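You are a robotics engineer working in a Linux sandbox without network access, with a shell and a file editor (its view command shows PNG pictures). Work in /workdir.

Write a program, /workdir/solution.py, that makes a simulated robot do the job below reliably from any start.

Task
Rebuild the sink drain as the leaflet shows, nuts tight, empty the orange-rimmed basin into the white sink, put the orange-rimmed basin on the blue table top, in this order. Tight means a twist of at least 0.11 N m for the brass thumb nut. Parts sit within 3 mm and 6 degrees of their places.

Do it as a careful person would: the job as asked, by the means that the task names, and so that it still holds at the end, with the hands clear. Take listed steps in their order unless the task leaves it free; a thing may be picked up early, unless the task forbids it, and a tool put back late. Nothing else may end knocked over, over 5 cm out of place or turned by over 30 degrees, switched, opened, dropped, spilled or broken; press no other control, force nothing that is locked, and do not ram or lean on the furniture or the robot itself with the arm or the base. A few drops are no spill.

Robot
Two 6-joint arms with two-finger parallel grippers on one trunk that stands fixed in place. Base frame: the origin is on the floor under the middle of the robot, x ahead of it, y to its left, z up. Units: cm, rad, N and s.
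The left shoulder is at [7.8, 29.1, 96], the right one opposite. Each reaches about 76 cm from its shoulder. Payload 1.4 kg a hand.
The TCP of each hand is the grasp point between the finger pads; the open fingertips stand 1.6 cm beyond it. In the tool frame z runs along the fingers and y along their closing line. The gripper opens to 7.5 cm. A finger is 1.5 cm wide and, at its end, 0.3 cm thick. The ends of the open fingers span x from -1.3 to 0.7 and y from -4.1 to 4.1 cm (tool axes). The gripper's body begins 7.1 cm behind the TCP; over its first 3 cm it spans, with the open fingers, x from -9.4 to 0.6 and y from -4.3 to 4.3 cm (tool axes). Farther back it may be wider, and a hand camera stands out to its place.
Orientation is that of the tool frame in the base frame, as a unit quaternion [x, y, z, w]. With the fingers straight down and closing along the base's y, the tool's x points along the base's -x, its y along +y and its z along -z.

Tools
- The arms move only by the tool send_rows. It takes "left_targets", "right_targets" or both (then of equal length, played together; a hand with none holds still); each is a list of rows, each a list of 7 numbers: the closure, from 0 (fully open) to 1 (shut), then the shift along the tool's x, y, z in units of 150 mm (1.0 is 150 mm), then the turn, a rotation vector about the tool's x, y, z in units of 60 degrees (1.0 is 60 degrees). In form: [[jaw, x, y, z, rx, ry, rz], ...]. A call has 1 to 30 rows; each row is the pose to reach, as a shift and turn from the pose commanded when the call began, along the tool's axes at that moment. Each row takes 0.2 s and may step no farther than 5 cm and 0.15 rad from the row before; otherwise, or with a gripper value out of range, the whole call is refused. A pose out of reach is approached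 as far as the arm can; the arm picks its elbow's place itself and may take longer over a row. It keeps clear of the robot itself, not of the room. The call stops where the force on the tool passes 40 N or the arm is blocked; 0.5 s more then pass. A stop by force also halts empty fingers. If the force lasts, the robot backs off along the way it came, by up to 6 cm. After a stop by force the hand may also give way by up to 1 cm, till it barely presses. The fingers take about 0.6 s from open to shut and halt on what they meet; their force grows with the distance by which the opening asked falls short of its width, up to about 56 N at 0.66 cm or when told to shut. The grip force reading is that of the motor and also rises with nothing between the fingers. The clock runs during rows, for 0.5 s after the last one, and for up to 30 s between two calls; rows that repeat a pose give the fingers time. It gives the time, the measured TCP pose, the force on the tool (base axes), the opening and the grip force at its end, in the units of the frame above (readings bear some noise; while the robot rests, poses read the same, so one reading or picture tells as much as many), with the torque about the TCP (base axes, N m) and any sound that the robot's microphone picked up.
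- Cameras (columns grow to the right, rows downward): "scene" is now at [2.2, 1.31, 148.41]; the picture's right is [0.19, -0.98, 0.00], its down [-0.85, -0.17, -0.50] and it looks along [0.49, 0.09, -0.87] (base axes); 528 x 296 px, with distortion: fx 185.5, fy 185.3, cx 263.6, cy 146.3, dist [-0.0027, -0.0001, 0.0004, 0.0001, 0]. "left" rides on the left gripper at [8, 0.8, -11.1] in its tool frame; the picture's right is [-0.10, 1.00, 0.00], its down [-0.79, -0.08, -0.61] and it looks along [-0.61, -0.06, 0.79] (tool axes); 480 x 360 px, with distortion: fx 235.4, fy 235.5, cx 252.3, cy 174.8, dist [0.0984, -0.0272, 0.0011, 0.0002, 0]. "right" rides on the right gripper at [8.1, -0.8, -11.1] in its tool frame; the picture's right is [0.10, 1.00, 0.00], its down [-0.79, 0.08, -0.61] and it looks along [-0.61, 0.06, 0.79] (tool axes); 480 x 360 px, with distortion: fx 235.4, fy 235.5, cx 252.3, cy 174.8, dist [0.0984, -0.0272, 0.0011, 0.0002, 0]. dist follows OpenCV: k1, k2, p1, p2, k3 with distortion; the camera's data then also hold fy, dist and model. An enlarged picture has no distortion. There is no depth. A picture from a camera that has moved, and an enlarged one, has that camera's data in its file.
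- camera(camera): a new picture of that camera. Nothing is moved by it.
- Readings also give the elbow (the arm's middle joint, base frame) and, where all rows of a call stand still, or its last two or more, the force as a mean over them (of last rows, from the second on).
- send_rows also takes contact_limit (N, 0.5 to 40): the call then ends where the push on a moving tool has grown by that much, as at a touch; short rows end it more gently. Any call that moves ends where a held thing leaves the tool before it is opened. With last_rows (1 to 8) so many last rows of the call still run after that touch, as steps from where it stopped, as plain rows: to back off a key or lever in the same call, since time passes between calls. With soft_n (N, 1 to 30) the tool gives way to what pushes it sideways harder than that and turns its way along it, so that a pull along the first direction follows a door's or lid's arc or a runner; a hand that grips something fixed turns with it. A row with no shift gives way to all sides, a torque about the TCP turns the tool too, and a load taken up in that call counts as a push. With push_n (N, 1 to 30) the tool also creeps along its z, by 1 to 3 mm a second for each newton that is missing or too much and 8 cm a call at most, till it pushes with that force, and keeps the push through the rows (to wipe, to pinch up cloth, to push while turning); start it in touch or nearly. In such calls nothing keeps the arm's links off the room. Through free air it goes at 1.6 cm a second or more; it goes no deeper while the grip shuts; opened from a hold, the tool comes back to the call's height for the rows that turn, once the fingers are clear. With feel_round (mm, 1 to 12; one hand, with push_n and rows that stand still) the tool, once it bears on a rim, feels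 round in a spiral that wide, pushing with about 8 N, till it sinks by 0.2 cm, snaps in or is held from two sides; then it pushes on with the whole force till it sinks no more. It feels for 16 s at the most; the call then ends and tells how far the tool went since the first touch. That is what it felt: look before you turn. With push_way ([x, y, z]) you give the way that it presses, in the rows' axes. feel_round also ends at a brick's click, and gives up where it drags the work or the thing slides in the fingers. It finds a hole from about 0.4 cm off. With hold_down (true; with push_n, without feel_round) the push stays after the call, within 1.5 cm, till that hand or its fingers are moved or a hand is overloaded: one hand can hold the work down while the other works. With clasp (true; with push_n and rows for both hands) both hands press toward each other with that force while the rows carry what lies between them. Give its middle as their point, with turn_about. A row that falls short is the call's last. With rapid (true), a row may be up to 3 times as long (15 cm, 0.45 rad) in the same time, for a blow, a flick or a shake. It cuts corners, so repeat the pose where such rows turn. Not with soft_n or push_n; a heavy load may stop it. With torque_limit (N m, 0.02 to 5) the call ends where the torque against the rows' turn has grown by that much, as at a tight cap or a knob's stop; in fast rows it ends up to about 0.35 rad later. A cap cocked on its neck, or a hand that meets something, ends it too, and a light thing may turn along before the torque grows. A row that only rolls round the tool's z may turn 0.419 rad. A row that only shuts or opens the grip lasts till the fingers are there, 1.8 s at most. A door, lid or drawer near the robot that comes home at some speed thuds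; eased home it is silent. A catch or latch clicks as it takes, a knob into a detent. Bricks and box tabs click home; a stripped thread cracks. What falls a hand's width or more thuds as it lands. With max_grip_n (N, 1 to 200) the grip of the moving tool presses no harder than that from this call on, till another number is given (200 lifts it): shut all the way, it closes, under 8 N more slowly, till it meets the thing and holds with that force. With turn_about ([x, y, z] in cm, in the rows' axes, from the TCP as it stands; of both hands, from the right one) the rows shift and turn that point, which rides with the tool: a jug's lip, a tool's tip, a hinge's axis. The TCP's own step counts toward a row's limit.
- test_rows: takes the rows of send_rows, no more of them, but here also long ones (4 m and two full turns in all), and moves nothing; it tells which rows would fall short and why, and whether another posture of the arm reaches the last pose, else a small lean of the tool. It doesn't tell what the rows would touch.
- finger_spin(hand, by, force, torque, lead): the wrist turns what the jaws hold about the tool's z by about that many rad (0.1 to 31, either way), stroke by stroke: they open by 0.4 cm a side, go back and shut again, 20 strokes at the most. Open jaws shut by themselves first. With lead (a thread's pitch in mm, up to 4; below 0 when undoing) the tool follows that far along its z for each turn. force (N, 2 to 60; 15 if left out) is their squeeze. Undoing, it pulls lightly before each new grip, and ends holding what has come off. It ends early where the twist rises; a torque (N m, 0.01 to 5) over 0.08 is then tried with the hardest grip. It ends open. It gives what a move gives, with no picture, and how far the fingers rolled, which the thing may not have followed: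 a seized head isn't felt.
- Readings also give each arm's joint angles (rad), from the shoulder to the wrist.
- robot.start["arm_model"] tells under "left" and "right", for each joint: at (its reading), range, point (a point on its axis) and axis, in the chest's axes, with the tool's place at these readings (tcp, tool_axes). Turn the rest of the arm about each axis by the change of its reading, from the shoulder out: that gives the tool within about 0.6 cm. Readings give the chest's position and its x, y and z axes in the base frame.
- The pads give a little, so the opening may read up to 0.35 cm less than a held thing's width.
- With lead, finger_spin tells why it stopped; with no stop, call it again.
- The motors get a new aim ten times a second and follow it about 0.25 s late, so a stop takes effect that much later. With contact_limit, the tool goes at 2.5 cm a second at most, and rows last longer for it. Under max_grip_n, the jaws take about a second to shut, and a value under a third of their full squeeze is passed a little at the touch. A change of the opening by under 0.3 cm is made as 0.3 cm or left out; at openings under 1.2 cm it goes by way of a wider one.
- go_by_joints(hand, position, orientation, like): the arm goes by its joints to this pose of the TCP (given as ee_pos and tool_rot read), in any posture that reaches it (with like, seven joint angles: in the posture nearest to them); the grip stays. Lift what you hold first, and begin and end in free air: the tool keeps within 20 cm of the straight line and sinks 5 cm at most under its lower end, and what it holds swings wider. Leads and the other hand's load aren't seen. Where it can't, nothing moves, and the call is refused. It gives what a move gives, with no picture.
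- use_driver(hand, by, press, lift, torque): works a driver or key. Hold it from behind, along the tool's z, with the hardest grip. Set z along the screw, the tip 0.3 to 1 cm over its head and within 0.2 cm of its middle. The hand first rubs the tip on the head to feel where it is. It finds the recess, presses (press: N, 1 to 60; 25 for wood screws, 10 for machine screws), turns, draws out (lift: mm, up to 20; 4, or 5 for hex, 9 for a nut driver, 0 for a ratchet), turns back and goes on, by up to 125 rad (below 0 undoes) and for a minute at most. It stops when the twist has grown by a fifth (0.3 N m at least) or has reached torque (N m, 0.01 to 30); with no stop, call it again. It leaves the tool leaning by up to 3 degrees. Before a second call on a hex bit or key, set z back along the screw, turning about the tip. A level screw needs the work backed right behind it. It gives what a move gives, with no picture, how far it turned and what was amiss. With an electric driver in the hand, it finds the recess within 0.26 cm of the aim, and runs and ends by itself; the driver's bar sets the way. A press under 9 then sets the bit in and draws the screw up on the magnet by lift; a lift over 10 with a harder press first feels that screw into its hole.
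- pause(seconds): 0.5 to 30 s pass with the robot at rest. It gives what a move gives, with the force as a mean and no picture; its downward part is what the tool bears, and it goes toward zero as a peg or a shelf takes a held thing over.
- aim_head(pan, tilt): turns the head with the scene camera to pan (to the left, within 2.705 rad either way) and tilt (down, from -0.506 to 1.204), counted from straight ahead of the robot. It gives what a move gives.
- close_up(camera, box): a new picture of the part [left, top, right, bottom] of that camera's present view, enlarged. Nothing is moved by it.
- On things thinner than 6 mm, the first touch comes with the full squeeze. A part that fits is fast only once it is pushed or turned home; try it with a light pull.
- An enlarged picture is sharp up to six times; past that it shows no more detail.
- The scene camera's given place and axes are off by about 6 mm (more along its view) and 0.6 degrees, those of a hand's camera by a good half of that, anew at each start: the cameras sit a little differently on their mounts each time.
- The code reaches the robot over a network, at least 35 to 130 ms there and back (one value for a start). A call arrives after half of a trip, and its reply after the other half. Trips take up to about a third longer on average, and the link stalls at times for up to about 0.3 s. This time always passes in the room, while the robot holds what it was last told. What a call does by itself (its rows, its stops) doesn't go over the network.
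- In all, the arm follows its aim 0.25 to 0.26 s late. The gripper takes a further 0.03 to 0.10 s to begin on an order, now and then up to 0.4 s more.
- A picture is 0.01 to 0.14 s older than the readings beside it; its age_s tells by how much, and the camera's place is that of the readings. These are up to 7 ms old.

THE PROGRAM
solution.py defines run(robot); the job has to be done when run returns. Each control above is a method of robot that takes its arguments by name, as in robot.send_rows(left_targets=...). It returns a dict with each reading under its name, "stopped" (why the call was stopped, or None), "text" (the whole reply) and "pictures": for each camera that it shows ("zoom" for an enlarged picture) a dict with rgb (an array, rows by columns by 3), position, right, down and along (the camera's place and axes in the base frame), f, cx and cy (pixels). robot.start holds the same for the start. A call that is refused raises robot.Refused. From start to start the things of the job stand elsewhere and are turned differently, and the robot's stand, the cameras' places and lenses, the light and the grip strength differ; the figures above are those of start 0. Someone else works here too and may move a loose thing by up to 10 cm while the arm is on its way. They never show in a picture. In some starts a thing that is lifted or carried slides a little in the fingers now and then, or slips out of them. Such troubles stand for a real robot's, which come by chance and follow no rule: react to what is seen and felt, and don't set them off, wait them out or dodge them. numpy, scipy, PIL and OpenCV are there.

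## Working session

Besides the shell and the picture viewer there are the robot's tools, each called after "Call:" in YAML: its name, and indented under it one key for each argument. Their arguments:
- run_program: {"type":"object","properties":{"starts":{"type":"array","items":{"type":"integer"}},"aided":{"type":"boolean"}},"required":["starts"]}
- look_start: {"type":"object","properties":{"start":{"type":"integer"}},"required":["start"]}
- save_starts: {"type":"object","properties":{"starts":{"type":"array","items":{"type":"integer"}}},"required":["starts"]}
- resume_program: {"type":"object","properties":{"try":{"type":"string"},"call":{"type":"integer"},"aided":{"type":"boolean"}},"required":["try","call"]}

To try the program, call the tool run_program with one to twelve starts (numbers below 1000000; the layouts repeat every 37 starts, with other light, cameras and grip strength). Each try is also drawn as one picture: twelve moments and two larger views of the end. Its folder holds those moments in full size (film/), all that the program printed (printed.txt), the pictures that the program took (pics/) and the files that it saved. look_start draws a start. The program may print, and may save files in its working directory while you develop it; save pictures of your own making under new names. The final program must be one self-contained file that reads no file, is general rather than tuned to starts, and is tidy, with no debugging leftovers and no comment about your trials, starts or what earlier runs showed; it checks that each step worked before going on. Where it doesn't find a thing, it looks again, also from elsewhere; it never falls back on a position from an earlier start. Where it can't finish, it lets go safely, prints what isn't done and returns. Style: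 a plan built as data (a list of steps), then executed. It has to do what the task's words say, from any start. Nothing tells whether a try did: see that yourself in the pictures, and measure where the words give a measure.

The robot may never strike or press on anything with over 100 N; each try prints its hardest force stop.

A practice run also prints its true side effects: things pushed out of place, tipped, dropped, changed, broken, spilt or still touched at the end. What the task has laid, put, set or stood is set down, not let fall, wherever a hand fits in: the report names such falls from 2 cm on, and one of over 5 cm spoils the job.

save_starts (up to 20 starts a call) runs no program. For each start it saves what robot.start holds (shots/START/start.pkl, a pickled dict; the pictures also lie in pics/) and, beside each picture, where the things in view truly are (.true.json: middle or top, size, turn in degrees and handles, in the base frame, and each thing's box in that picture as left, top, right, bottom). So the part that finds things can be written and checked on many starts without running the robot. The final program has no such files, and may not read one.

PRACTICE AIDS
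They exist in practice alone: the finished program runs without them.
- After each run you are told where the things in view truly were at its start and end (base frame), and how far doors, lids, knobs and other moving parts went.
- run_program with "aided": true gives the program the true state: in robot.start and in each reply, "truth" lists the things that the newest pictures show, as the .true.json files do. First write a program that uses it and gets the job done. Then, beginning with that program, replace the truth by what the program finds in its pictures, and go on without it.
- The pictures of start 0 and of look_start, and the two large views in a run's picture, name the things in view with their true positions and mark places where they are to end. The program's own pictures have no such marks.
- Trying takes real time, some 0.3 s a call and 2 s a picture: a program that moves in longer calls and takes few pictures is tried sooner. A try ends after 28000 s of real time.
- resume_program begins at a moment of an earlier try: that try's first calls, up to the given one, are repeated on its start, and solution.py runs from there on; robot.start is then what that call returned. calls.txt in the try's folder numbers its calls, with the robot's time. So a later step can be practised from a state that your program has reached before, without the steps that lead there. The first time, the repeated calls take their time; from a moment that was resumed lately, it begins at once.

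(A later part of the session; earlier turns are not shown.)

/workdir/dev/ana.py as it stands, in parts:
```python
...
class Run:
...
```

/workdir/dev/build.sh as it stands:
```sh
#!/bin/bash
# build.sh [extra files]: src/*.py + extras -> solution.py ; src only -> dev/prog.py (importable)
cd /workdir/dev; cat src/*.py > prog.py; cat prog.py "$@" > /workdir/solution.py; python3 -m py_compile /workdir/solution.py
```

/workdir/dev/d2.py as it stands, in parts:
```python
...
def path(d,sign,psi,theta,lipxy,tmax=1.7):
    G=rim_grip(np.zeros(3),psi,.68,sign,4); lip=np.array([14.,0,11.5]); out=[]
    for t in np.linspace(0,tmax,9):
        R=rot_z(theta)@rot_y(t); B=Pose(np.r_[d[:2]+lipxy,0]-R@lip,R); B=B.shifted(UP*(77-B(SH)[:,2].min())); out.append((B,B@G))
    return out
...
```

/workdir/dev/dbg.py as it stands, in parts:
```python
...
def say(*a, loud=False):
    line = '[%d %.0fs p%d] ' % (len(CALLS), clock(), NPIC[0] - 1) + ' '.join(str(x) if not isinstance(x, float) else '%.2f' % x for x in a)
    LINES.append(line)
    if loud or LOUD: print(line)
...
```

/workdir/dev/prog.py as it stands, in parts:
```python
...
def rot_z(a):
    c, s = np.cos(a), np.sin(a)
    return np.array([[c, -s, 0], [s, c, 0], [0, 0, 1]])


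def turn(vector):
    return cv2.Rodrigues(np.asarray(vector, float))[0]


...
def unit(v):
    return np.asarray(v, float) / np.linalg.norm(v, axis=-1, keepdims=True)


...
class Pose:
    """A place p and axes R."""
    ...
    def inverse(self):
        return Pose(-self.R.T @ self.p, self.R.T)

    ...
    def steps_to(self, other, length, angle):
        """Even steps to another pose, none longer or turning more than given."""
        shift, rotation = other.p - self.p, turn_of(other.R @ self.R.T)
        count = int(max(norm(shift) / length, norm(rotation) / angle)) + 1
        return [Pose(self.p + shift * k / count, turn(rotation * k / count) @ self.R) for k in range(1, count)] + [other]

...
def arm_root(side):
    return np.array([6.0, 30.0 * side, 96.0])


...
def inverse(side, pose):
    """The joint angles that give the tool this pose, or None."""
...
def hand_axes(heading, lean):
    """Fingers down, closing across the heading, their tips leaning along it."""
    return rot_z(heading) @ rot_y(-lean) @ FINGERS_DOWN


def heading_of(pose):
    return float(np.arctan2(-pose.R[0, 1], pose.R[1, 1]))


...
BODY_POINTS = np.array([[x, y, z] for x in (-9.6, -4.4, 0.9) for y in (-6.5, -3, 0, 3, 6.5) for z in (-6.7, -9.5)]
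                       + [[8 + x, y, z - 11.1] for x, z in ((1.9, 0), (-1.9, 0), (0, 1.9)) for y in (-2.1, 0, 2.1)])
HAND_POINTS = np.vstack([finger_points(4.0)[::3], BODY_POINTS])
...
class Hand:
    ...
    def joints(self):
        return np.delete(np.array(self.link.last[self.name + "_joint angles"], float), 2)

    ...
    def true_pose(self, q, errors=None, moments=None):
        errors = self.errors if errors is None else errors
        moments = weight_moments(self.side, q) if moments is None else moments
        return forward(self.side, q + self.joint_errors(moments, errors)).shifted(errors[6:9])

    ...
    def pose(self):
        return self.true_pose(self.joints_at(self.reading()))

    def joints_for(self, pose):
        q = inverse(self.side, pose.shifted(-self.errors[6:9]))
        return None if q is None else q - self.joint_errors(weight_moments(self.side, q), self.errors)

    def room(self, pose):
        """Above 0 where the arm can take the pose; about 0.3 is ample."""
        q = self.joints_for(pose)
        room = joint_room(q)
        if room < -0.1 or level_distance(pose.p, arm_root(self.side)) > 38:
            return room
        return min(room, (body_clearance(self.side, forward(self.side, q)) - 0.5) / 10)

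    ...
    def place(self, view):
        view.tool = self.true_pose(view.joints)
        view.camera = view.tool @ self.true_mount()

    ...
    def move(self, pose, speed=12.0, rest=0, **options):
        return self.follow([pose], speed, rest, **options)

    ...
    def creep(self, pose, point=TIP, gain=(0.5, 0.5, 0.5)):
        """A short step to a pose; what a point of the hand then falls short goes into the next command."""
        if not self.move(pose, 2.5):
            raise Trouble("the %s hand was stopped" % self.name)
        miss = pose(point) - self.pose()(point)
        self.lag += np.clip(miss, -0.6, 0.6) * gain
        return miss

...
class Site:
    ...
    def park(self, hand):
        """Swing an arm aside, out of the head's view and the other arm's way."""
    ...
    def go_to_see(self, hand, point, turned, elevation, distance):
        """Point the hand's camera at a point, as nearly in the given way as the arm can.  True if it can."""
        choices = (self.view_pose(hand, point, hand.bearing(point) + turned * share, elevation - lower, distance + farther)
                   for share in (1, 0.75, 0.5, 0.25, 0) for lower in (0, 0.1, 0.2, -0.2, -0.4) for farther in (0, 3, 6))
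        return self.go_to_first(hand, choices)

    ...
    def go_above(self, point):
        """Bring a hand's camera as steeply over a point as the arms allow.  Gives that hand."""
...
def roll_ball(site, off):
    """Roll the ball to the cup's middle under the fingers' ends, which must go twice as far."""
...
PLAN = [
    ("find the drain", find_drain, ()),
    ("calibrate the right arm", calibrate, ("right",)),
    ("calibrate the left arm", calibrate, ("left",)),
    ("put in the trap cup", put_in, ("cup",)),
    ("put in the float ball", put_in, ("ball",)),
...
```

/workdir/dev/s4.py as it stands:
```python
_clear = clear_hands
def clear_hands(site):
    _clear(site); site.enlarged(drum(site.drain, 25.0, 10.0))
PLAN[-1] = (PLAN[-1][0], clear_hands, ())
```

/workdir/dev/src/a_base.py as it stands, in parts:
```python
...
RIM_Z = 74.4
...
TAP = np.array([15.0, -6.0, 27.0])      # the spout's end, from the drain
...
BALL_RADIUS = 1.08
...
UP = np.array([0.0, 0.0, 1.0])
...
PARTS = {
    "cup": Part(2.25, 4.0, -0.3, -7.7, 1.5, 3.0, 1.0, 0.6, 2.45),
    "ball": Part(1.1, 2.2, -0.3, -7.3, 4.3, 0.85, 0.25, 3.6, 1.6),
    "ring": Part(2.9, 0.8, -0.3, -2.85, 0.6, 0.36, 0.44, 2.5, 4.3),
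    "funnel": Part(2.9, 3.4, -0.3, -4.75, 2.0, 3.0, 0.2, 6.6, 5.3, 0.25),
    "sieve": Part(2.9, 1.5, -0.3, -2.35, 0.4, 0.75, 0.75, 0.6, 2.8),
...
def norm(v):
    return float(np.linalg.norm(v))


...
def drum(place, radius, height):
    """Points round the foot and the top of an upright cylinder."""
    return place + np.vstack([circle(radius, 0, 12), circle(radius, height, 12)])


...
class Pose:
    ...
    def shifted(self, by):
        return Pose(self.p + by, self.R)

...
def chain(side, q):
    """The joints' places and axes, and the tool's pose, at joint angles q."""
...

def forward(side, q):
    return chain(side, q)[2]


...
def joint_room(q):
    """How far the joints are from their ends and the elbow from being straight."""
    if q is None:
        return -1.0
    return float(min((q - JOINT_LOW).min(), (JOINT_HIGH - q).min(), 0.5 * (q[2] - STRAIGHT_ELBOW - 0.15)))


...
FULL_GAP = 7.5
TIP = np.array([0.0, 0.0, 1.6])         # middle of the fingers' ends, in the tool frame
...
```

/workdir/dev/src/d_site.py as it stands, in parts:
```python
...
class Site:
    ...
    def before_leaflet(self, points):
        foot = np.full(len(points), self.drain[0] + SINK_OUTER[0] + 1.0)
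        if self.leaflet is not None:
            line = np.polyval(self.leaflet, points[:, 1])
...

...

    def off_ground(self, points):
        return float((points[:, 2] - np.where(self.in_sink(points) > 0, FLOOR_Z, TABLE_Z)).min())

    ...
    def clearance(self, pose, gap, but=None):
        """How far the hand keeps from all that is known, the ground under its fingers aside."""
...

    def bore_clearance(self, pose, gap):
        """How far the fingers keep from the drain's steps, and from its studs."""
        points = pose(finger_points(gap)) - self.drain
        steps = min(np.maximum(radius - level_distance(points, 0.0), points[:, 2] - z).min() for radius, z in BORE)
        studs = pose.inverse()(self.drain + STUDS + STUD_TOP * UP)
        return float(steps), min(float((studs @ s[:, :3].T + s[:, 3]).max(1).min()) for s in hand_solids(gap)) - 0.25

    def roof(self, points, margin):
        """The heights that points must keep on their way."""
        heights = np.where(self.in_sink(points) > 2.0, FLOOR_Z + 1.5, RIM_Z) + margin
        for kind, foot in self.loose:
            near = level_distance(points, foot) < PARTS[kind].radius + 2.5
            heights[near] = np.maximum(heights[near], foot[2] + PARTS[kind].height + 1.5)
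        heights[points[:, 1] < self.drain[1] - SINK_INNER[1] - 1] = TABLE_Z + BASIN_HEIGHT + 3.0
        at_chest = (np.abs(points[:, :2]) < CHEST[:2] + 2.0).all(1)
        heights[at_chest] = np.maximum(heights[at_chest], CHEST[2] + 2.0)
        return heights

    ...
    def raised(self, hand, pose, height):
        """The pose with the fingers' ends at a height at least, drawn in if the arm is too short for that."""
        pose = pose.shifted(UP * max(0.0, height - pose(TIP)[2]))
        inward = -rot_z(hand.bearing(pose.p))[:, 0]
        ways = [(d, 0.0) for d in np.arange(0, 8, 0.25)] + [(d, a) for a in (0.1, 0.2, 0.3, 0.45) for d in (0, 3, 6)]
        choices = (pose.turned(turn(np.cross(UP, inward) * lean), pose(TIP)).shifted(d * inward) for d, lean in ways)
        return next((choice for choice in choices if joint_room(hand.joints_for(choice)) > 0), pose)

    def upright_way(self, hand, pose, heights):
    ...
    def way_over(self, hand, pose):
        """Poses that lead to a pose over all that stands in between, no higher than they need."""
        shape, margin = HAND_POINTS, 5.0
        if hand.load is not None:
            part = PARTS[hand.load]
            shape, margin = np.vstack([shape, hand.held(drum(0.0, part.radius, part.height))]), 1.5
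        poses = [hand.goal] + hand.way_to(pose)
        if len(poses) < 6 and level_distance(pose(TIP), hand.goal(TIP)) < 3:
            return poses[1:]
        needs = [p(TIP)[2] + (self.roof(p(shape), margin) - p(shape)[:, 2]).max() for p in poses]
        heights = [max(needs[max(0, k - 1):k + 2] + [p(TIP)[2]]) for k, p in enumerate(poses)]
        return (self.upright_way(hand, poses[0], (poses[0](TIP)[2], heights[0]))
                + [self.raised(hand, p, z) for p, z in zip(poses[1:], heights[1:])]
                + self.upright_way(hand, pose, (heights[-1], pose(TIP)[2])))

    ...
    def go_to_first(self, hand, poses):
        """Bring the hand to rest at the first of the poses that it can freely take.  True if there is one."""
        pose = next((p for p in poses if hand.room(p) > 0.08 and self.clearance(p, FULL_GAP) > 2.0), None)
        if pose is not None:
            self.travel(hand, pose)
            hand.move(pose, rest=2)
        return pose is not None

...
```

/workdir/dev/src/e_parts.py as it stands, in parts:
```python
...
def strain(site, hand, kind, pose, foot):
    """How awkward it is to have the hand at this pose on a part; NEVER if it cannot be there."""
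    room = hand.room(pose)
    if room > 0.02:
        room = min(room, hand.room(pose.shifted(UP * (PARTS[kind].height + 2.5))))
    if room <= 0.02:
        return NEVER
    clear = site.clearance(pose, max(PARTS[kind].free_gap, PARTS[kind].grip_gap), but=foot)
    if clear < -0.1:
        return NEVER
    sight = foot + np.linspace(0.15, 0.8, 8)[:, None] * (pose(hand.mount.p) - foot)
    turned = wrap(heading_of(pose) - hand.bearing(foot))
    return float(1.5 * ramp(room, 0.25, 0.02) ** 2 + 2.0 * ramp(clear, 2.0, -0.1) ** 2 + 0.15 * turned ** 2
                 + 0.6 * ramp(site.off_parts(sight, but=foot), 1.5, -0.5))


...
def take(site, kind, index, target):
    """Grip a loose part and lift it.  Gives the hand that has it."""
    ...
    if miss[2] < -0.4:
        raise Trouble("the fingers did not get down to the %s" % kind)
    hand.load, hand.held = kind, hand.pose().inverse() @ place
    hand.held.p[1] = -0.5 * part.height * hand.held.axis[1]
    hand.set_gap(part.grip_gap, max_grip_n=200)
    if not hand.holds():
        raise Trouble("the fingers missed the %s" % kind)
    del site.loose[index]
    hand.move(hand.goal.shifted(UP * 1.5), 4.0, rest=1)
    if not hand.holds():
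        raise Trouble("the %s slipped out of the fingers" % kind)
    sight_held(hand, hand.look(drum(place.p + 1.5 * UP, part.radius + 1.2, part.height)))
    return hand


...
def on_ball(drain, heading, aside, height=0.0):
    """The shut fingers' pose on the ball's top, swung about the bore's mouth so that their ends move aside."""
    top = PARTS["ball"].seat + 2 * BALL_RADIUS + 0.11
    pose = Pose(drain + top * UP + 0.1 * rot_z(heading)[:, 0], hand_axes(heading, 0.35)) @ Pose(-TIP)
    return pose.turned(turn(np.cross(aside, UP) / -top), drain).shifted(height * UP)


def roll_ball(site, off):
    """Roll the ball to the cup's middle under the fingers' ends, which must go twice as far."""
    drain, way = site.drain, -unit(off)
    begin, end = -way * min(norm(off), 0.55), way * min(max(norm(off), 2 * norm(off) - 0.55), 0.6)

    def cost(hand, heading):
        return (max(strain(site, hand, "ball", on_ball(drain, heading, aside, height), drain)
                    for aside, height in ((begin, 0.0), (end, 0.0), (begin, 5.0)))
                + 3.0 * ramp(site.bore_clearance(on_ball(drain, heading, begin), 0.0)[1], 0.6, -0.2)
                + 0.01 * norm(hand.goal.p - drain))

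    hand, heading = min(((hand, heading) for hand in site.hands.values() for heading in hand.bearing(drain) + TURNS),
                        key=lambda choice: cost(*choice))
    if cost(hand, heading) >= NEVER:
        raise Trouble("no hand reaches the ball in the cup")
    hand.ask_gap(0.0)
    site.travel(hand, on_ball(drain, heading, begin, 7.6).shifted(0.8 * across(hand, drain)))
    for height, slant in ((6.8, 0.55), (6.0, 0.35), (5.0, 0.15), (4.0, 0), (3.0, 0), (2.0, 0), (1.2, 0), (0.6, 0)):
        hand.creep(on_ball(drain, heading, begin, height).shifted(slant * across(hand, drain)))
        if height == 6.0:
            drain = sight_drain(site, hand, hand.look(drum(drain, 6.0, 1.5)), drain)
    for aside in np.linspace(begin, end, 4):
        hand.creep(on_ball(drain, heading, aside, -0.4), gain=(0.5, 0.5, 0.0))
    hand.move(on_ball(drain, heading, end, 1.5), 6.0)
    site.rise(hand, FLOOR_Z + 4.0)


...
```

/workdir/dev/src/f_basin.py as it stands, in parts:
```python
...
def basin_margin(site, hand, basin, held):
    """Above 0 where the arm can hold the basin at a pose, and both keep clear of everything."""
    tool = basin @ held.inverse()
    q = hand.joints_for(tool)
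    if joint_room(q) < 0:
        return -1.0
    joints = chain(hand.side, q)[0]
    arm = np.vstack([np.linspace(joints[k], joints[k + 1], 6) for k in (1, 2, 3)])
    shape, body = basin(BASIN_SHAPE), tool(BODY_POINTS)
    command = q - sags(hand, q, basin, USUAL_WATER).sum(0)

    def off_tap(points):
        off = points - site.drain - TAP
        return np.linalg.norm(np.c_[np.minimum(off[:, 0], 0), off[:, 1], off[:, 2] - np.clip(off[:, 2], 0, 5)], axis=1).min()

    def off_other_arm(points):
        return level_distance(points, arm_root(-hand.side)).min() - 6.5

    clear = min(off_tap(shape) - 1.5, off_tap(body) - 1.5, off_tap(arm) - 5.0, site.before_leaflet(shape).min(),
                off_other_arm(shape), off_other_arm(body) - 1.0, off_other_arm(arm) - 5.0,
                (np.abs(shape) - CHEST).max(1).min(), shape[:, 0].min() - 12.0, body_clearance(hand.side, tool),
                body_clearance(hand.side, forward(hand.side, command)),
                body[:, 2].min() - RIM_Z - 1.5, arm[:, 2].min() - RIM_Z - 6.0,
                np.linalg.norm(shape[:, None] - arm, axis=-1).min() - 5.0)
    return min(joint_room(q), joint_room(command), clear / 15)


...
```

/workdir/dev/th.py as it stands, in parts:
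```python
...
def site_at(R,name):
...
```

```bash
cd /workdir/dev && cp -r src src_old5 && python3 - <<'E'
import re
def sub(f,a,b,n=1):
    s=open(f).read(); assert s.count(a)>=1,(f,a); open(f,'w').write(s.replace(a,b) if n==0 else s.replace(a,b,n))
f='src/a_base.py'
sub(f,'''def forward(side, q):''','''def wrist_points(side, q):
    """The middles of the wrist's motors."""
    points, axes, _ = chain(side, q)
    return np.array([points[3], points[4], points[4] + 5.0 * side * axes[4]])


def forward(side, q):''')
f='src/d_site.py'
sub(f,'''    def off_ground(self, points):''','''    def off_tap(self, points):
        off = points - self.drain - TAP
        off = np.c_[np.minimum(off[:, 0], 0), off[:, 1], off[:, 2] - np.clip(off[:, 2], 0, 6)]
        return float(np.linalg.norm(off, axis=1).min())

    def off_ground(self, points):''')
sub(f,'''    def bore_clearance(self, pose, gap):''','''    def wrist_clearance(self, hand, pose):
        """How far the wrist keeps from the tap and the leaflet, at a pose that the arm can take."""
        points = wrist_points(hand.side, hand.joints_for(pose)) + hand.errors[6:9]
        return min(self.off_tap(points) - 5.5, float(self.before_leaflet(points).min()) - 3.5)

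    def bore_clearance(self, pose, gap):''')
sub(f,'''FLOOR_Z + 1.5, RIM_Z) + margin''','''FLOOR_Z + 1.0, RIM_Z) + margin''')
sub(f,'''foot[2] + PARTS[kind].height + 1.5)''','''foot[2] + PARTS[kind].height + 3.0)''')
sub(f,'''hand.held(drum(0.0, part.radius, part.height))]), 1.5''','''hand.held(drum(0.0, part.radius, part.height))]), 3.0''')
sub(f,'''        """The pose with the fingers' ends at a height at least, drawn in if the arm is too short for that."""''',
'''        """The pose with the fingers' ends at a height at least, drawn in where the arm's reach or the tap asks for it."""''')
sub(f,'''np.arange(0, 8, 0.25)] + [(d, a)''','''np.arange(0, 12, 0.25)] + [(d, a)''')
sub(f,'''        return next((choice for choice in choices if joint_room(hand.joints_for(choice)) > 0), pose)''',
'''        return next((choice for choice in choices
                     if joint_room(hand.joints_for(choice)) > 0 and self.wrist_clearance(hand, choice) > 0), pose)''')
sub(f,'''        pose = next((p for p in poses if hand.room(p) > 0.08 and self.clearance(p, FULL_GAP) > 2.0), None)''',
'''        pose = next((p for p in poses if hand.room(p) > 0.08
                     and min(self.clearance(p, FULL_GAP), self.wrist_clearance(hand, p)) > 2.0), None)''')
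f='src/e_parts.py'
sub(f,'''    clear = site.clearance(pose, max(PARTS[kind].free_gap, PARTS[kind].grip_gap), but=foot)
''','''    gap = max(PARTS[kind].free_gap, PARTS[kind].grip_gap)
    clear = min(site.clearance(pose, gap, but=foot), site.wrist_clearance(hand, pose))
''')
sub(f,'''    hand.move(hand.goal.shifted(UP * 1.5), 4.0, rest=1)''','''    hand.move(hand.goal.shifted(UP * 2.0), 4.0, rest=1)''')
sub(f,'''drum(place.p + 1.5 * UP, part.radius + 1.2''','''drum(place.p + 1.6 * UP, part.radius + 1.2''')
sub(f,'''2 * BALL_RADIUS + 0.11''','''2 * BALL_RADIUS + 0.3''')
sub(f,'''(2.0, 0), (1.2, 0), (0.6, 0)):''','''(2.0, 0), (1.2, 0), (0.55, 0)):''')
sub(f,'''    for aside in np.linspace(begin, end, 4):
        hand.creep(on_ball(drain, heading, aside, -0.4), gain=(0.5, 0.5, 0.0))
    hand.move(on_ball(drain, heading, end, 1.5), 6.0)
''','''    for aside in [begin] * 2 + list(np.linspace(begin, end, int(norm(end - begin) / 0.25) + 2)) + [end]:
        height = hand.pose()(TIP)[2] - on_ball(drain, heading, aside)(TIP)[2]
        hand.creep(on_ball(drain, heading, aside, max(height - 0.22, -0.6)), gain=(0.3, 0.3, 0.0))
    for lift in (0.3, 0.9):
        hand.creep(on_ball(drain, heading, end, height + lift), gain=(0.3, 0.3, 0.0))
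''')
f='src/f_basin.py'
sub(f,'''    arm = np.vstack([np.linspace(joints[k], joints[k + 1], 6) for k in (1, 2, 3)])''','''    arm = np.vstack([np.linspace(joints[k], joints[k + 1], 6) for k in (1, 2, 3)] + [wrist_points(hand.side, q)])''')
sub(f,'''    def off_tap(points):
        off = points - site.drain - TAP
        return np.linalg.norm(np.c_[np.minimum(off[:, 0], 0), off[:, 1], off[:, 2] - np.clip(off[:, 2], 0, 5)], axis=1).min()

''','')
sub(f,'''    clear = min(off_tap(shape) - 1.5, off_tap(body) - 1.5, off_tap(arm) - 5.0, site.before_leaflet(shape).min(),''',
'''    clear = min(site.off_tap(np.vstack([shape, body])) - 1.5, site.off_tap(arm) - 5.0, site.before_leaflet(shape).min(),''')
E
./build.sh; cat g6.py | head -40; grep -v "fit#" ../runs/041_start1/lines.txt | grep -n ">>" | cut -c1-250 | head -5
```

```text
from th import *
R=Run('39.0'); site=site_at(R,'4')
for d in ((52,-10),(52,-5),(47,-10),(47,-5),(47,5),(42,0),(37,5),(37,-10)):
    site.drain=drain=np.r_[d,67.]; site.loose=[]; out=[]
    for hand in site.hands.values():
        hand.errors[:]=0
        def cost(heading,off):
            begin,end=off,-off
            return max(strain(site, hand, "ball", on_ball(drain, heading, aside, height), drain) for aside, height in ((begin, 0.0), (end, 0.0), (begin, 5.0)))+ 3.0 * ramp(site.bore_clearance(on_ball(drain, heading, begin), 0.0)[1], 0.6, -0.2)
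        out.append(np.array([min(cost(h,off) for h in hand.bearing(drain)+TURNS) for off in circle(.55,n=4)]).round(1))
        # funnel
        out.append([(l,*np.round(way_in(site,hand,'funnel',grip_pose('funnel',0.,l).inverse(),drain),2).tolist()) for l in (.1,.35,.6)])
    print(d,*out)
114:[119 195s p30]   >> send_rows the right forearm leant on something, up to 47 N; hardest press of base, trunk or arm so far: 46 N; stopped in row 14 (right hand): the arm was blocked (forearm on something outside); the commanded pose is now the me
115:[120 197s p30]   >> send_rows the right forearm leant on something, up to 43 N; hardest press of base, trunk or arm so far: 46 N; stopped in row 10 (right hand): the arm was blocked (forearm on something outside); the commanded pose is now the me
116:[121 200s p30]   >> send_rows the right forearm leant on something, up to 42 N; hardest press of base, trunk or arm so far: 46 N; stopped in row 10 (right hand): the arm was blocked (forearm on something outside); the commanded pose is now the me
122:[122 206s p30]   >> send_rows hardest press of base, trunk or arm so far: 46 N
124:[124 213s p31]   >> send_rows hardest press of base, trunk or arm so far: 46 N
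```

```bash
cd /workdir/dev && cat > fake.py <<'E'
from th import *
class Fake:
    """ideal kinematic link: records the joint path"""
    def __init__(s,site):
        s.site=site; s.first=site.link.first; s.last=dict(site.link.last); s.path=[]
        site.link=s
        for h in site.hands.values(): h.link=s
    def call(s,ctl,**a):
        for n,h in s.site.hands.items():
            rows=a.get(n+'_targets')
            if not rows: continue
            prev=h.command
            for r in rows:
                P=h.command@Pose(np.array(r[1:4])*15,turn(np.array(r[4:])*np.pi/3))
                for p in prev.steps_to(P,1.0,0.05):
                    q=inverse(h.side,p)
                    if q is not None: s.path.append((n,q,h.load))
                prev=P
            s.last[n+'_ee_pos']=P.p; s.last[n+'_tool_rot']=Rotation.from_matrix(P.R).as_quat()
            if q is not None: s.last[n+'_joint angles']=np.insert(q,2,0)
            s.last[n+'_finger_gap']=FULL_GAP*(1-rows[-1][0])
        s.last.update(stopped=None,text=''); return s.last
    def worst(s):
        site=s.site; w=[99,99,99]
        for n,q,load in s.path:
            h=site.hands[n]; pts=wrist_points(h.side,q)+h.errors[6:9]; T=h.true_pose(q)
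            w=np.minimum(w,[site.off_tap(pts),site.before_leaflet(pts).min(),site.off_tap(T(HAND_POINTS))])
        s.path=[]; return w
E
cat > g7.py <<'E'
from fake import *
R=Run('41.1'); site=site_at(R,'4'); h=site.hands['right']
for c in (118,119,120):
    site.link.last=R.calls[c][2]; pts=wrist_points(-1,h.joints())+h.errors[6:9]; print('hit',site.off_tap(pts),pts[-1]-site.drain)
for d in ((52,-10),(52,-5),(47,-10),(47,-5),(47,5),(42,0),(42,-10),(37,5),(37,-5),(37,-10)):
    site=site_at(R,'4'); F=Fake(site); site.drain=drain=np.r_[d,67.]; site.loose=[]; site.leaflet=None; out=[]
    for hand in site.hands.values(): site.park(hand)
    F.path=[]
    for n in ('right','left'):
        hand=site.hands[n]
        for way in ((0.0, 0.85, 28), (0.9, 0.95, 24), (-0.9, 0.95, 24), (0.0, 0.7, 19)): site.go_to_see(hand,drain,*way)
        out.append(F.worst())
        hand.goal=hand.pose()
        hh=site.go_above(drain-7.3*UP); v=(hh.goal@hh.mount).p-(drain-7.3*UP); out.append((hh.name[0],round(float(np.arcsin(unit(v)[2])),2),F.worst()))
    print(d,*out)
E
python3 g7.py
```

```text
hit 4.496559642167076 [11.17 -7.75 34.58]
hit 4.312041773101741 [11.18 -7.46 34.37]
hit 4.351497856254623 [11.11 -7.31 34.45]
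(52, -10) [13.77 26.15 10.53] ('r', 1.3, array([18.08, 25.06, 12.46])) [ 9.23 24.01  5.2 ] ('r', 1.3, array([ 9.23, 23.08,  5.2 ]))
(52, -5) [13.9  26.17 10.51] ('r', 1.25, array([17.9 , 25.41, 12.31])) [ 9.24 24.15  5.59] ('r', 1.25, array([ 9.24, 24.15,  5.59]))
(47, -10) [13.76 26.11 10.53] ('r', 1.4, array([17.76, 22.59, 12.11])) [ 5.59 19.69  0.9 ] ('r', 1.4, array([ 5.59, 19.69,  0.89]))
(47, -5) [13.91 26.12 10.52] ('r', 1.4, array([ 5.97, 23.1 , 10.22])) [ 5.11 27.41  2.9 ] ('r', 1.4, array([ 5.11, 23.56,  2.9 ]))
(47, 5) [14.25 26.28 10.06] ('l', 1.4, array([ 8.06, 17.51,  6.5 ])) [12.88 25.96 10.09] ('l', 1.4, array([12.47, 30.04,  9.7 ]))
(42, 0) [14.11 26.17 10.06] ('r', 1.4, array([18.28, 25.66, 12.15])) [ 5.44 18.47  0.07] ('l', 1.4, array([ 6.41, 18.26,  9.09]))
(42, -10) [13.76 26.04 10.53] ('r', 1.4, array([14.19, 15.14, 10.52])) [ 4.95 13.13  0.35] ('r', 1.4, array([ 4.95, 13.13,  0.35]))
(37, 5) [14.39 26.28  8.2 ] ('r', 1.4, array([18.37, 30.32, 12.08])) [ 7.2  21.65  0.14] ('l', 1.4, array([ 7.25, 29.37,  9.8 ]))
(37, -5) [13.98 26.06  9.87] ('r', 1.4, array([15.73, 16.7 , 11.28])) [ 2.89 13.36  0.06] ('l', 1.4, array([ 5.6 , 18.1 ,  9.62]))
(37, -10) [13.78 26.   10.26] ('r', 1.4, array([14.74, 15.67, 10.92])) [ 3.64 13.14  0.44] ('l', 1.4, array([17.2 , 29.92, 12.04]))
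```

```bash
cd /workdir/dev && python3 - <<'E'
def sub(f,a,b,n=1):
    s=open(f).read(); assert s.count(a)>=1,(f,a); open(f,'w').write(s.replace(a,b) if n==0 else s.replace(a,b,n))
f='src/d_site.py'
sub(f,'''        """How far the wrist keeps from the tap and the leaflet, at a pose that the arm can take."""''','''        """How far the wrist and the gripper's body keep from the tap and the leaflet, at a pose that the arm can take."""''')
sub(f,'''        return min(self.off_tap(points) - 5.5, float(self.before_leaflet(points).min()) - 3.5)''',
'''        return min(self.off_tap(points) - 6.0, self.off_tap(pose(BODY_POINTS)) - 4.0, self.before_leaflet(points).min() - 3.5)''')
E
./build.sh; python3 g7.py | tail -10; cat > g8.py <<'E'
from fake import *
R=Run('41.1')
for d in ((37,-5),):
    site=site_at(R,'4'); F=Fake(site); site.drain=drain=np.r_[d,67.]; site.loose=[]; site.leaflet=None; out=[]
    for hand in site.hands.values(): site.park(hand)
    hh=site.go_above(drain-7.3*UP); print(hh.name,hh.goal.p,heading_of(hh.goal),hh.goal.axis)
    pose = Pose(arm_root(hh.side) + 24 * rot_z(1.15*hh.side)[:, 0] + 2 * UP, hand_axes(1.15*hh.side, 0.0))
    for p in site.way_over(hh,pose): print(p.p, round(site.wrist_clearance(hh,p),2), round(joint_room(hh.joints_for(p)),2))
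E
python3 g8.py
```

```text
(52, -10) [13.77 26.15 10.53] ('r', 1.3, array([18.08, 25.06, 12.46])) [ 9.23 24.01  5.2 ] ('r', 1.3, array([ 9.23, 23.08,  5.2 ]))
(52, -5) [13.9  26.17 10.51] ('r', 1.25, array([17.9 , 25.41, 12.31])) [ 9.24 24.15  5.59] ('r', 1.25, array([ 9.24, 24.15,  5.59]))
(47, -10) [13.76 26.11 10.53] ('r', 1.4, array([17.76, 22.59, 12.11])) [ 6.32 19.69  2.15] ('r', 1.4, array([ 6.32, 19.69,  2.15]))
(47, -5) [13.91 26.12 10.52] ('r', 1.4, array([ 6.08, 23.1 , 10.22])) [ 5.84 27.41  4.03] ('r', 1.4, array([ 5.84, 23.56,  4.03]))
(47, 5) [14.25 26.28 10.06] ('l', 1.4, array([ 8.06, 17.51,  6.5 ])) [12.88 25.96 10.09] ('l', 1.4, array([12.47, 30.04,  9.7 ]))
(42, 0) [14.11 26.17 10.06] ('r', 1.4, array([18.28, 25.66, 12.15])) [ 6.39 18.47  2.39] ('l', 1.4, array([ 6.41, 18.26,  9.09]))
(42, -10) [13.76 26.04 10.53] ('r', 1.4, array([14.19, 15.14, 10.52])) [ 5.63 13.13  3.69] ('r', 1.4, array([ 5.63, 13.13,  3.69]))
(37, 5) [14.39 26.28  8.2 ] ('r', 1.4, array([18.37, 30.32, 12.08])) [ 7.88 21.65  3.27] ('l', 1.4, array([ 7.25, 29.37,  9.8 ]))
(37, -5) [13.98 26.06  9.87] ('r', 1.4, array([15.73, 16.7 , 11.28])) [ 5.39 13.36  2.83] ('l', 1.4, array([ 6.03, 18.1 ,  9.63]))
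(37, -10) [13.78 26.   10.26] ('r', 1.4, array([14.74, 15.67, 10.92])) [ 5.49 13.14  3.53] ('l', 1.4, array([17.2 , 29.92, 12.04]))
right [39.04 -2.27 70.9 ] 0.6786624907483126 [-0.05 -0.04 -1.  ]
[39.04 -2.27 72.77] 9.77 0.32
[39.04 -2.27 74.64] 9.23 0.31
[40.95 -4.94 74.64] 6.04 0.33
[42.6  -7.76 74.64] 2.34 0.35
[ 38.38 -13.54  75.57] 0.1 0.59
[ 36.94 -17.11  82.16] 0.11 0.63
[ 39.6  -18.89  90.23] 0.17 0.32
[ 40.16 -21.5   90.23] 0.01 0.33
[ 46.38 -23.12  90.23] 0.05 0.16
[ 46.23 -26.22  90.23] 3.82 0.19
[ 45.79 -29.25  90.23] 7.56 0.22
[ 45.07 -32.19  90.23] 11.06 0.25
[ 44.09 -35.    90.23] 14.31 0.28
[ 42.86 -37.65  90.23] 17.46 0.31
[ 41.4  -40.14  90.22] 20.52 0.33
[ 39.75 -42.43  90.22] 23.27 0.36
[ 37.91 -44.5   91.03] 25.84 0.35
[ 35.92 -46.35  92.  ] 28.31 0.34
[ 33.8  -47.96  92.92] 30.66 0.33
[ 31.59 -49.32  93.77] 32.88 0.31
[ 29.31 -50.42  94.56] 34.98 0.3
[ 27.   -51.28  95.29] 36.95 0.29
[ 24.67 -51.88  95.96] 38.78 0.27
[ 22.36 -52.23  96.57] 40.46 0.26
[ 20.1  -52.35  97.11] 42.0 0.25
[ 17.91 -52.23  97.59] 43.37 0.23
[ 15.8  -51.91  98.  ] 44.59 0.22
[ 15.8  -51.91  98.  ] 44.59 0.22
```

```bash
cd /workdir/dev && python3 - <<'E'
def sub(f,a,b,n=1):
    s=open(f).read(); assert s.count(a)>=1,(f,a); open(f,'w').write(s.replace(a,b) if n==0 else s.replace(a,b,n))
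f='src/d_site.py'
sub(f,'''self.off_tap(points) - 6.0, self.off_tap(pose(BODY_POINTS)) - 4.0''','''self.off_tap(points) - 8.0, self.off_tap(pose(BODY_POINTS)) - 6.0''')
sub(f,'''        pose = next((p for p in poses if hand.room(p) > 0.08
                     and min(self.clearance(p, FULL_GAP), self.wrist_clearance(hand, p)) > 2.0), None)''','''        pose = next((p for p in poses if hand.room(p) > 0.08 and self.clearance(p, FULL_GAP) > 2.0
                     and self.wrist_clearance(hand, p) > 0.5), None)''')
sub(f,'np.arange(0, 12, 0.25)','np.arange(0, 16, 0.25)')
E
./build.sh; time python3 g7.py | tail -10
```

```text
(52, -10) [13.77 26.15 10.53] ('r', 1.3, array([18.08, 25.06, 12.46])) [ 9.23 24.01  5.65] ('r', 1.3, array([ 9.23, 23.08,  5.65]))
(52, -5) [13.9  26.17 10.51] ('r', 1.25, array([17.9 , 25.41, 12.31])) [ 9.24 24.15  5.96] ('r', 1.25, array([ 9.24, 24.15,  5.96]))
(47, -10) [13.76 26.11 10.53] ('r', 1.4, array([17.76, 22.59, 12.11])) [ 9.11 19.77  5.12] ('r', 1.4, array([ 9.11, 19.77,  5.12]))
(47, -5) [13.91 26.12 10.52] ('r', 1.4, array([ 8.01, 23.1 , 10.29])) [ 7.81 27.41  5.96] ('r', 1.4, array([ 7.81, 23.56,  5.96]))
(47, 5) [14.25 26.28 10.06] ('l', 1.4, array([ 8.06, 17.51,  6.5 ])) [12.88 25.96 10.09] ('l', 1.4, array([12.47, 30.04,  9.7 ]))
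(42, 0) [14.11 26.17 10.06] ('r', 1.4, array([18.28, 25.66, 12.15])) [ 8.16 19.74  4.2 ] ('l', 1.4, array([ 8.  , 16.22,  9.38]))
(42, -10) [13.76 26.04 10.53] ('r', 1.4, array([14.19, 15.14, 10.52])) [ 7.51 14.54  5.1 ] ('r', 1.4, array([ 7.51, 14.54,  5.11]))
(37, 5) [14.39 26.28  8.2 ] ('r', 1.4, array([18.37, 30.32, 12.08])) [ 9.01 22.82  5.09] ('l', 1.4, array([ 8.04, 29.37,  9.8 ]))
(37, -5) [13.98 26.06  9.87] ('r', 1.4, array([15.73, 16.7 , 11.28])) [ 7.27 13.36  5.83] ('l', 1.4, array([ 8. , 18.1, 10. ]))
(37, -10) [13.78 26.   10.26] ('r', 1.4, array([14.74, 15.67, 10.92])) [ 7.11 14.27  5.69] ('l', 1.4, array([17.2 , 29.92, 12.04]))
real	0m7.354s
user	0m7.473s
sys	0m0.057s
```

```bash
cd /workdir/dev && cat > s6.py <<'E'
_centre = centre_ball
def centre_ball(site):
    _centre(site)
    for a in (0.5, 2.6):
        say('FORCED'); roll_ball(site, 0.5 * rot_z(a + site.drain[0])[:, 0]); _centre(site)
PLAN[5] = (PLAN[5][0], centre_ball, ())
E
./build.sh dbg.py wrap.py s4.py s6.py
```

```text
(no output)
```

Call:
run_program:
  starts: [1,2,8,3,6,9,11,12]
  aided: true

```text
start 1: the program ran to its end; ended at 1273 s after 701 calls; force stops 0; side effects: none; picture: runs/043_start1/film.png
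truly, at the start (base frame, cm): teal trap cup middle [49.6, 16.8, 76.0], turned -38.0 degrees; orange float ball middle [44.6, 33.5, 75.1], turned -16.0 degrees; black seal ring middle [40.5, 25.5, 74.4], turned 169.0 degrees; blue dip funnel middle [58.5, 22.4, 75.7], turned -53.0 degrees; yellow hair sieve middle [39.5, 48.7, 74.7], turned 149.0 degrees; cream drain grate middle [55.4, 37.0, 75.1], turned -18.0 degrees; brass thumb nut middle [36.7, 35.5, 74.7], turned -50.0 degrees; brass thumb nut middle [31.3, 21.0, 74.7], turned -17.0 degrees; orange-rimmed basin middle [52.6, -47.5, 79.8], turned -40.0 degrees; blue table top top [57.9, -5.0, 74.0], turned -90.0 degrees; grey ball rest middle [30.9, 28.0, 74.2], turned -90.0 degrees
truly, at the end (base frame, cm): teal trap cup middle [46.9, -5.1, 61.3], turned -48.0 degrees; orange float ball middle [46.7, -4.9, 60.8], turned -57.0 degrees; black seal ring middle [47.0, -5.1, 64.5], turned 126.0 degrees; yellow hair sieve middle [46.9, -5.2, 65.5], turned 83.0 degrees; cream drain grate middle [46.9, -5.1, 67.5], turned -88.0 degrees; brass thumb nut middle [46.9, -8.9, 67.5], turned -120.0 degrees; brass thumb nut middle [46.9, -1.1, 67.5], turned -43.0 degrees; orange-rimmed basin middle [52.2, -47.9, 79.8], turned -44.0 degrees; blue table top top [57.9, -5.0, 74.0], turned -90.0 degrees; grey ball rest middle [30.9, 28.0, 74.2], turned -90.0 degrees
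truly, parts that move: long wall tap lever turns from 0 (shut) to 80 (open) degrees: 0 at the start, 0 to 0 on the way, 0 at the end
[701 1272s p108] DONE

start 2: the program ran to its end; ended at 1460 s after 770 calls; force stops 0; side effects: none; picture: runs/043_start2/film.png
truly, at the start (base frame, cm): teal trap cup middle [28.4, 18.5, 76.0], turned 51.0 degrees; orange float ball middle [53.4, 11.5, 75.5], turned -47.0 degrees; black seal ring middle [36.3, 16.5, 74.4], turned 88.0 degrees; blue dip funnel middle [62.3, 20.3, 75.7], turned 109.0 degrees; yellow hair sieve middle [44.2, 22.7, 74.7], turned -106.0 degrees; cream drain grate middle [55.5, 43.1, 75.1], turned 123.0 degrees; brass thumb nut middle [33.5, 41.5, 74.7], turned 119.0 degrees; brass thumb nut middle [42.6, 39.2, 74.7], turned 68.0 degrees; orange-rimmed basin middle [50.1, -48.1, 79.8], turned -15.0 degrees; blue table top top [62.9, -5.0, 74.0], turned -90.0 degrees; grey ball rest middle [35.9, 28.0, 74.2], turned -90.0 degrees
truly, at the end (base frame, cm): teal trap cup middle [51.8, -5.1, 61.3], turned 7.0 degrees; orange float ball middle [51.9, -5.2, 60.8], turned -83.0 degrees; black seal ring middle [51.9, -5.2, 64.5], turned 81.0 degrees; yellow hair sieve middle [51.8, -5.0, 65.5], turned -123.0 degrees; cream drain grate middle [51.8, -5.0, 67.5], turned 90.0 degrees; brass thumb nut middle [51.9, -8.9, 67.5], turned 31.0 degrees; brass thumb nut middle [51.9, -1.1, 67.5], turned -4.0 degrees; orange-rimmed basin middle [50.4, -48.6, 79.8], turned -17.0 degrees; blue table top top [62.9, -5.0, 74.0], turned -90.0 degrees; grey ball rest middle [35.9, 28.0, 74.2], turned -90.0 degrees
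The ball lies in the cup, but 3 mm off its middle.
[770 1460s p112] DONE

start 8: the program ran to its end; ended at 1452 s after 786 calls; force stops 0; side effects: none; picture: runs/043_start8/film.png
truly, at the start (base frame, cm): teal trap cup middle [39.6, 29.0, 76.0], turned -125.0 degrees; orange float ball middle [35.4, 18.0, 75.1], turned 4.0 degrees; black seal ring middle [26.7, 24.0, 74.4], turned 95.0 degrees; blue dip funnel middle [53.6, 18.7, 75.7], turned -1.0 degrees; yellow hair sieve middle [24.1, 42.1, 74.7], turned 6.0 degrees; cream drain grate middle [40.0, 43.8, 75.1], turned -134.0 degrees; brass thumb nut middle [47.2, 21.2, 74.7], turned 28.0 degrees; brass thumb nut middle [40.2, 23.4, 74.7], turned -88.0 degrees; orange-rimmed basin middle [41.0, -43.5, 79.8], turned -162.0 degrees; blue table top top [52.9, 0.0, 74.0], turned -90.0 degrees; grey ball rest middle [25.9, 33.0, 74.2], turned -90.0 degrees
truly, at the end (base frame, cm): teal trap cup middle [42.0, 0.0, 61.3], turned -138.0 degrees; orange float ball middle [41.8, 0.1, 60.8], turned 93.0 degrees; black seal ring middle [41.9, -0.2, 64.5], turned 88.0 degrees; blue dip funnel middle [42.0, -0.2, 64.0], turned -29.0 degrees; yellow hair sieve middle [41.9, 0.0, 65.5], turned -16.0 degrees; cream drain grate middle [41.9, -0.1, 67.5], turned 91.0 degrees; brass thumb nut middle [41.9, 3.9, 67.5], turned -14.0 degrees; brass thumb nut middle [41.9, -3.9, 67.5], turned -143.0 degrees; orange-rimmed basin middle [40.4, -44.0, 79.8], turned -166.0 degrees; blue table top top [52.9, 0.0, 74.0], turned -90.0 degrees; grey ball rest middle [25.9, 33.0, 74.2], turned -90.0 degrees
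truly, parts that move: long wall tap lever turns from 0 (shut) to 80 (open) degrees: 0 at the start, 0 to 0 on the way, 0 at the end
[786 1452s p128] DONE

start 3: the program ran to its end; ended at 894 s after 630 calls; force stops 0; side effects: none; picture: runs/043_start3/film.png
truly, at the start (base frame, cm): teal trap cup middle [61.6, 38.9, 76.0], turned -179.0 degrees; orange float ball middle [43.9, 42.9, 75.1], turned -101.0 degrees; black seal ring middle [54.0, 30.4, 74.4], turned 64.0 degrees; blue dip funnel middle [24.5, 49.0, 75.7], turned 68.0 degrees; yellow hair sieve middle [41.6, 29.7, 74.7], turned -74.0 degrees; cream drain grate middle [59.8, 49.7, 75.1], turned -81.0 degrees; brass thumb nut middle [32.6, 47.4, 74.7], turned -66.0 degrees; brass thumb nut middle [49.5, 44.8, 74.7], turned 102.0 degrees; orange-rimmed basin middle [44.4, -35.7, 79.8], turned 111.0 degrees; blue table top top [57.9, 5.0, 74.0], turned -90.0 degrees; grey ball rest middle [30.9, 38.0, 74.2], turned -90.0 degrees
truly, at the end (base frame, cm): teal trap cup middle [46.9, 5.0, 61.3], turned 159.0 degrees; orange float ball middle [46.7, 4.9, 60.8], turned -78.0 degrees; blue dip funnel middle [47.0, 4.9, 64.0], turned -67.0 degrees; yellow hair sieve middle [47.0, 4.9, 65.5], turned -106.0 degrees; cream drain grate middle [36.6, -0.8, 67.9], turned -170.0 degrees; brass thumb nut middle [32.6, 47.4, 74.7], turned -66.0 degrees; brass thumb nut middle [49.5, 44.8, 74.7], turned 102.0 degrees; orange-rimmed basin middle [44.4, -35.7, 79.8], turned 111.0 degrees; blue table top top [57.9, 5.0, 74.0], turned -90.0 degrees; grey ball rest middle [30.9, 38.0, 74.2], turned -90.0 degrees
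[621 878s p104] FAILED put on the grate the grate does not go in

start 6: the program ran to its end; ended at 1252 s after 680 calls; force stops 0; side effects: none; picture: runs/043_start6/film.png
truly, at the start (base frame, cm): teal trap cup middle [31.9, 49.8, 76.0], turned -86.0 degrees; orange float ball middle [23.9, 38.1, 75.1], turned -13.0 degrees; black seal ring middle [48.7, 24.8, 74.4], turned -86.0 degrees; blue dip funnel middle [40.1, 26.7, 75.7], turned -85.0 degrees; yellow hair sieve middle [35.2, 36.7, 74.7], turned 63.0 degrees; cream drain grate middle [48.1, 38.2, 75.1], turned -27.0 degrees; brass thumb nut middle [25.5, 25.2, 74.7], turned 169.0 degrees; brass thumb nut middle [28.4, 42.3, 74.7], turned 1.0 degrees; orange-rimmed basin middle [46.9, -40.9, 79.8], turned 22.0 degrees; blue table top top [52.9, 0.0, 74.0], turned -90.0 degrees; grey ball rest middle [25.9, 33.0, 74.2], turned -90.0 degrees
truly, at the end (base frame, cm): teal trap cup middle [41.9, 0.0, 61.3], turned -152.0 degrees; orange float ball middle [41.8, 0.2, 60.8], turned -102.0 degrees; black seal ring middle [41.8, 0.1, 64.5], turned -164.0 degrees; blue dip funnel middle [41.9, -0.1, 64.0], turned -121.0 degrees; yellow hair sieve middle [42.0, -0.1, 65.5], turned 10.0 degrees; cream drain grate middle [41.9, 0.0, 67.5], turned -89.0 degrees; brass thumb nut middle [41.9, 3.9, 67.5], turned 116.0 degrees; brass thumb nut middle [41.9, -3.9, 67.5], turned -112.0 degrees; orange-rimmed basin middle [47.3, -40.8, 79.8], turned 22.0 degrees; blue table top top [52.9, 0.0, 74.0], turned -90.0 degrees; grey ball rest middle [25.9, 33.0, 74.2], turned -90.0 degrees
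truly, parts that move: long wall tap lever turns from 0 (shut) to 80 (open) degrees: 0 at the start, 0 to 0 on the way, 0 at the end
[680 1252s p108] DONE

start 9: the program ran to its end; ended at 155 s after 81 calls; force stops 0; side effects: none; picture: runs/043_start9/film.png
truly, at the start (base frame, cm): teal trap cup middle [20.7, 32.9, 76.0], turned -152.0 degrees; orange float ball middle [20.3, 12.1, 75.1], turned 147.0 degrees; black seal ring middle [27.4, 11.5, 74.4], turned -89.0 degrees; blue dip funnel middle [45.1, 24.1, 75.7], turned 81.0 degrees; yellow hair sieve middle [40.5, 10.3, 74.7], turned 49.0 degrees; cream drain grate middle [36.8, 36.1, 75.1], turned -108.0 degrees; brass thumb nut middle [25.2, 19.5, 74.7], turned 179.0 degrees; brass thumb nut middle [27.7, 27.3, 74.7], turned 4.0 degrees; orange-rimmed basin middle [43.7, -50.5, 79.8], turned 29.0 degrees; blue table top top [47.9, -10.0, 74.0], turned -90.0 degrees; grey ball rest middle [20.9, 23.0, 74.2], turned -90.0 degrees
truly, at the end (base frame, cm): teal trap cup middle [20.7, 32.9, 76.0], turned -152.0 degrees; orange float ball middle [20.3, 12.1, 75.1], turned 147.0 degrees; black seal ring middle [27.4, 11.5, 74.4], turned -89.0 degrees; blue dip funnel middle [45.1, 24.1, 75.7], turned 81.0 degrees; yellow hair sieve middle [40.5, 10.3, 74.7], turned 49.0 degrees; cream drain grate middle [36.8, 36.1, 75.1], turned -108.0 degrees; brass thumb nut middle [25.2, 19.5, 74.7], turned 179.0 degrees; brass thumb nut middle [27.7, 27.3, 74.7], turned 4.0 degrees; orange-rimmed basin middle [43.7, -50.5, 79.8], turned 29.0 degrees; blue table top top [47.9, -10.0, 74.0], turned -90.0 degrees; grey ball rest middle [20.9, 23.0, 74.2], turned -90.0 degrees
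[80 152s p33] FAILED put in the trap cup the cup is not where it was seen

start 11: the program ran to its end; ended at 297 s after 128 calls; force stops 0; side effects: none; picture: runs/043_start11/film.png
truly, at the start (base frame, cm): teal trap cup middle [32.4, 35.2, 76.0], turned -114.0 degrees; orange float ball middle [21.4, 16.0, 75.1], turned 162.0 degrees; black seal ring middle [50.1, 42.0, 74.4], turned -57.0 degrees; blue dip funnel middle [27.3, 15.7, 75.7], turned 178.0 degrees; yellow hair sieve middle [43.0, 12.0, 74.7], turned 175.0 degrees; cream drain grate middle [49.3, 21.6, 75.1], turned -87.0 degrees; brass thumb nut middle [23.1, 32.2, 74.7], turned 64.0 degrees; brass thumb nut middle [33.9, 19.5, 74.7], turned -109.0 degrees; orange-rimmed basin middle [52.9, -44.6, 79.8], turned 176.0 degrees; blue table top top [52.9, -10.0, 74.0], turned -90.0 degrees; grey ball rest middle [25.9, 23.0, 74.2], turned -90.0 degrees
truly, at the end (base frame, cm): teal trap cup middle [41.8, -10.0, 61.3], turned -144.0 degrees; orange float ball middle [21.4, 16.0, 75.1], turned 162.0 degrees; black seal ring middle [50.1, 42.0, 74.4], turned -57.0 degrees; blue dip funnel middle [27.3, 15.7, 75.7], turned 178.0 degrees; yellow hair sieve middle [43.0, 12.0, 74.7], turned 175.0 degrees; cream drain grate middle [49.3, 21.6, 75.1], turned -87.0 degrees; brass thumb nut middle [23.1, 32.2, 74.7], turned 64.0 degrees; brass thumb nut middle [33.9, 19.5, 74.7], turned -109.0 degrees; orange-rimmed basin middle [52.9, -44.6, 79.8], turned 176.0 degrees; blue table top top [52.9, -10.0, 74.0], turned -90.0 degrees; grey ball rest middle [25.9, 23.0, 74.2], turned -90.0 degrees
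[126 288s p38] FAILED put in the float ball the ball is not where it was seen

start 12: the program ran to its end; ended at 1274 s after 675 calls; force stops 0; side effects: none; picture: runs/043_start12/film.png
truly, at the start (base frame, cm): teal trap cup middle [57.8, 35.9, 76.0], turned 39.0 degrees; orange float ball middle [28.5, 23.5, 75.1], turned -21.0 degrees; black seal ring middle [35.1, 31.4, 74.4], turned -156.0 degrees; blue dip funnel middle [46.5, 37.9, 75.7], turned -77.0 degrees; yellow hair sieve middle [45.9, 29.3, 74.7], turned 115.0 degrees; cream drain grate middle [52.1, 50.9, 75.1], turned 93.0 degrees; brass thumb nut middle [33.7, 52.6, 74.7], turned -61.0 degrees; brass thumb nut middle [34.3, 48.8, 74.7], turned -92.0 degrees; orange-rimmed basin middle [50.9, -34.2, 79.8], turned -34.0 degrees; blue table top top [62.9, 5.0, 74.0], turned -90.0 degrees; grey ball rest middle [35.9, 38.0, 74.2], turned -90.0 degrees
truly, at the end (base frame, cm): teal trap cup middle [51.8, 5.0, 61.3], turned 22.0 degrees; orange float ball middle [51.7, 5.1, 60.8], turned 32.0 degrees; black seal ring middle [52.0, 4.8, 64.5], turned 151.0 degrees; blue dip funnel middle [51.9, 4.9, 64.0], turned -128.0 degrees; yellow hair sieve middle [52.0, 4.8, 65.5], turned 83.0 degrees; cream drain grate middle [52.0, 5.0, 67.5], turned 90.0 degrees; brass thumb nut middle [51.9, 1.1, 67.5], turned -145.0 degrees; brass thumb nut middle [51.9, 8.9, 67.5], turned 124.0 degrees; orange-rimmed basin middle [51.0, -34.6, 79.8], turned -35.0 degrees; blue table top top [62.9, 5.0, 74.0], turned -90.0 degrees; grey ball rest middle [35.9, 38.0, 74.2], turned -90.0 degrees
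[675 1274s p106] DONE
```

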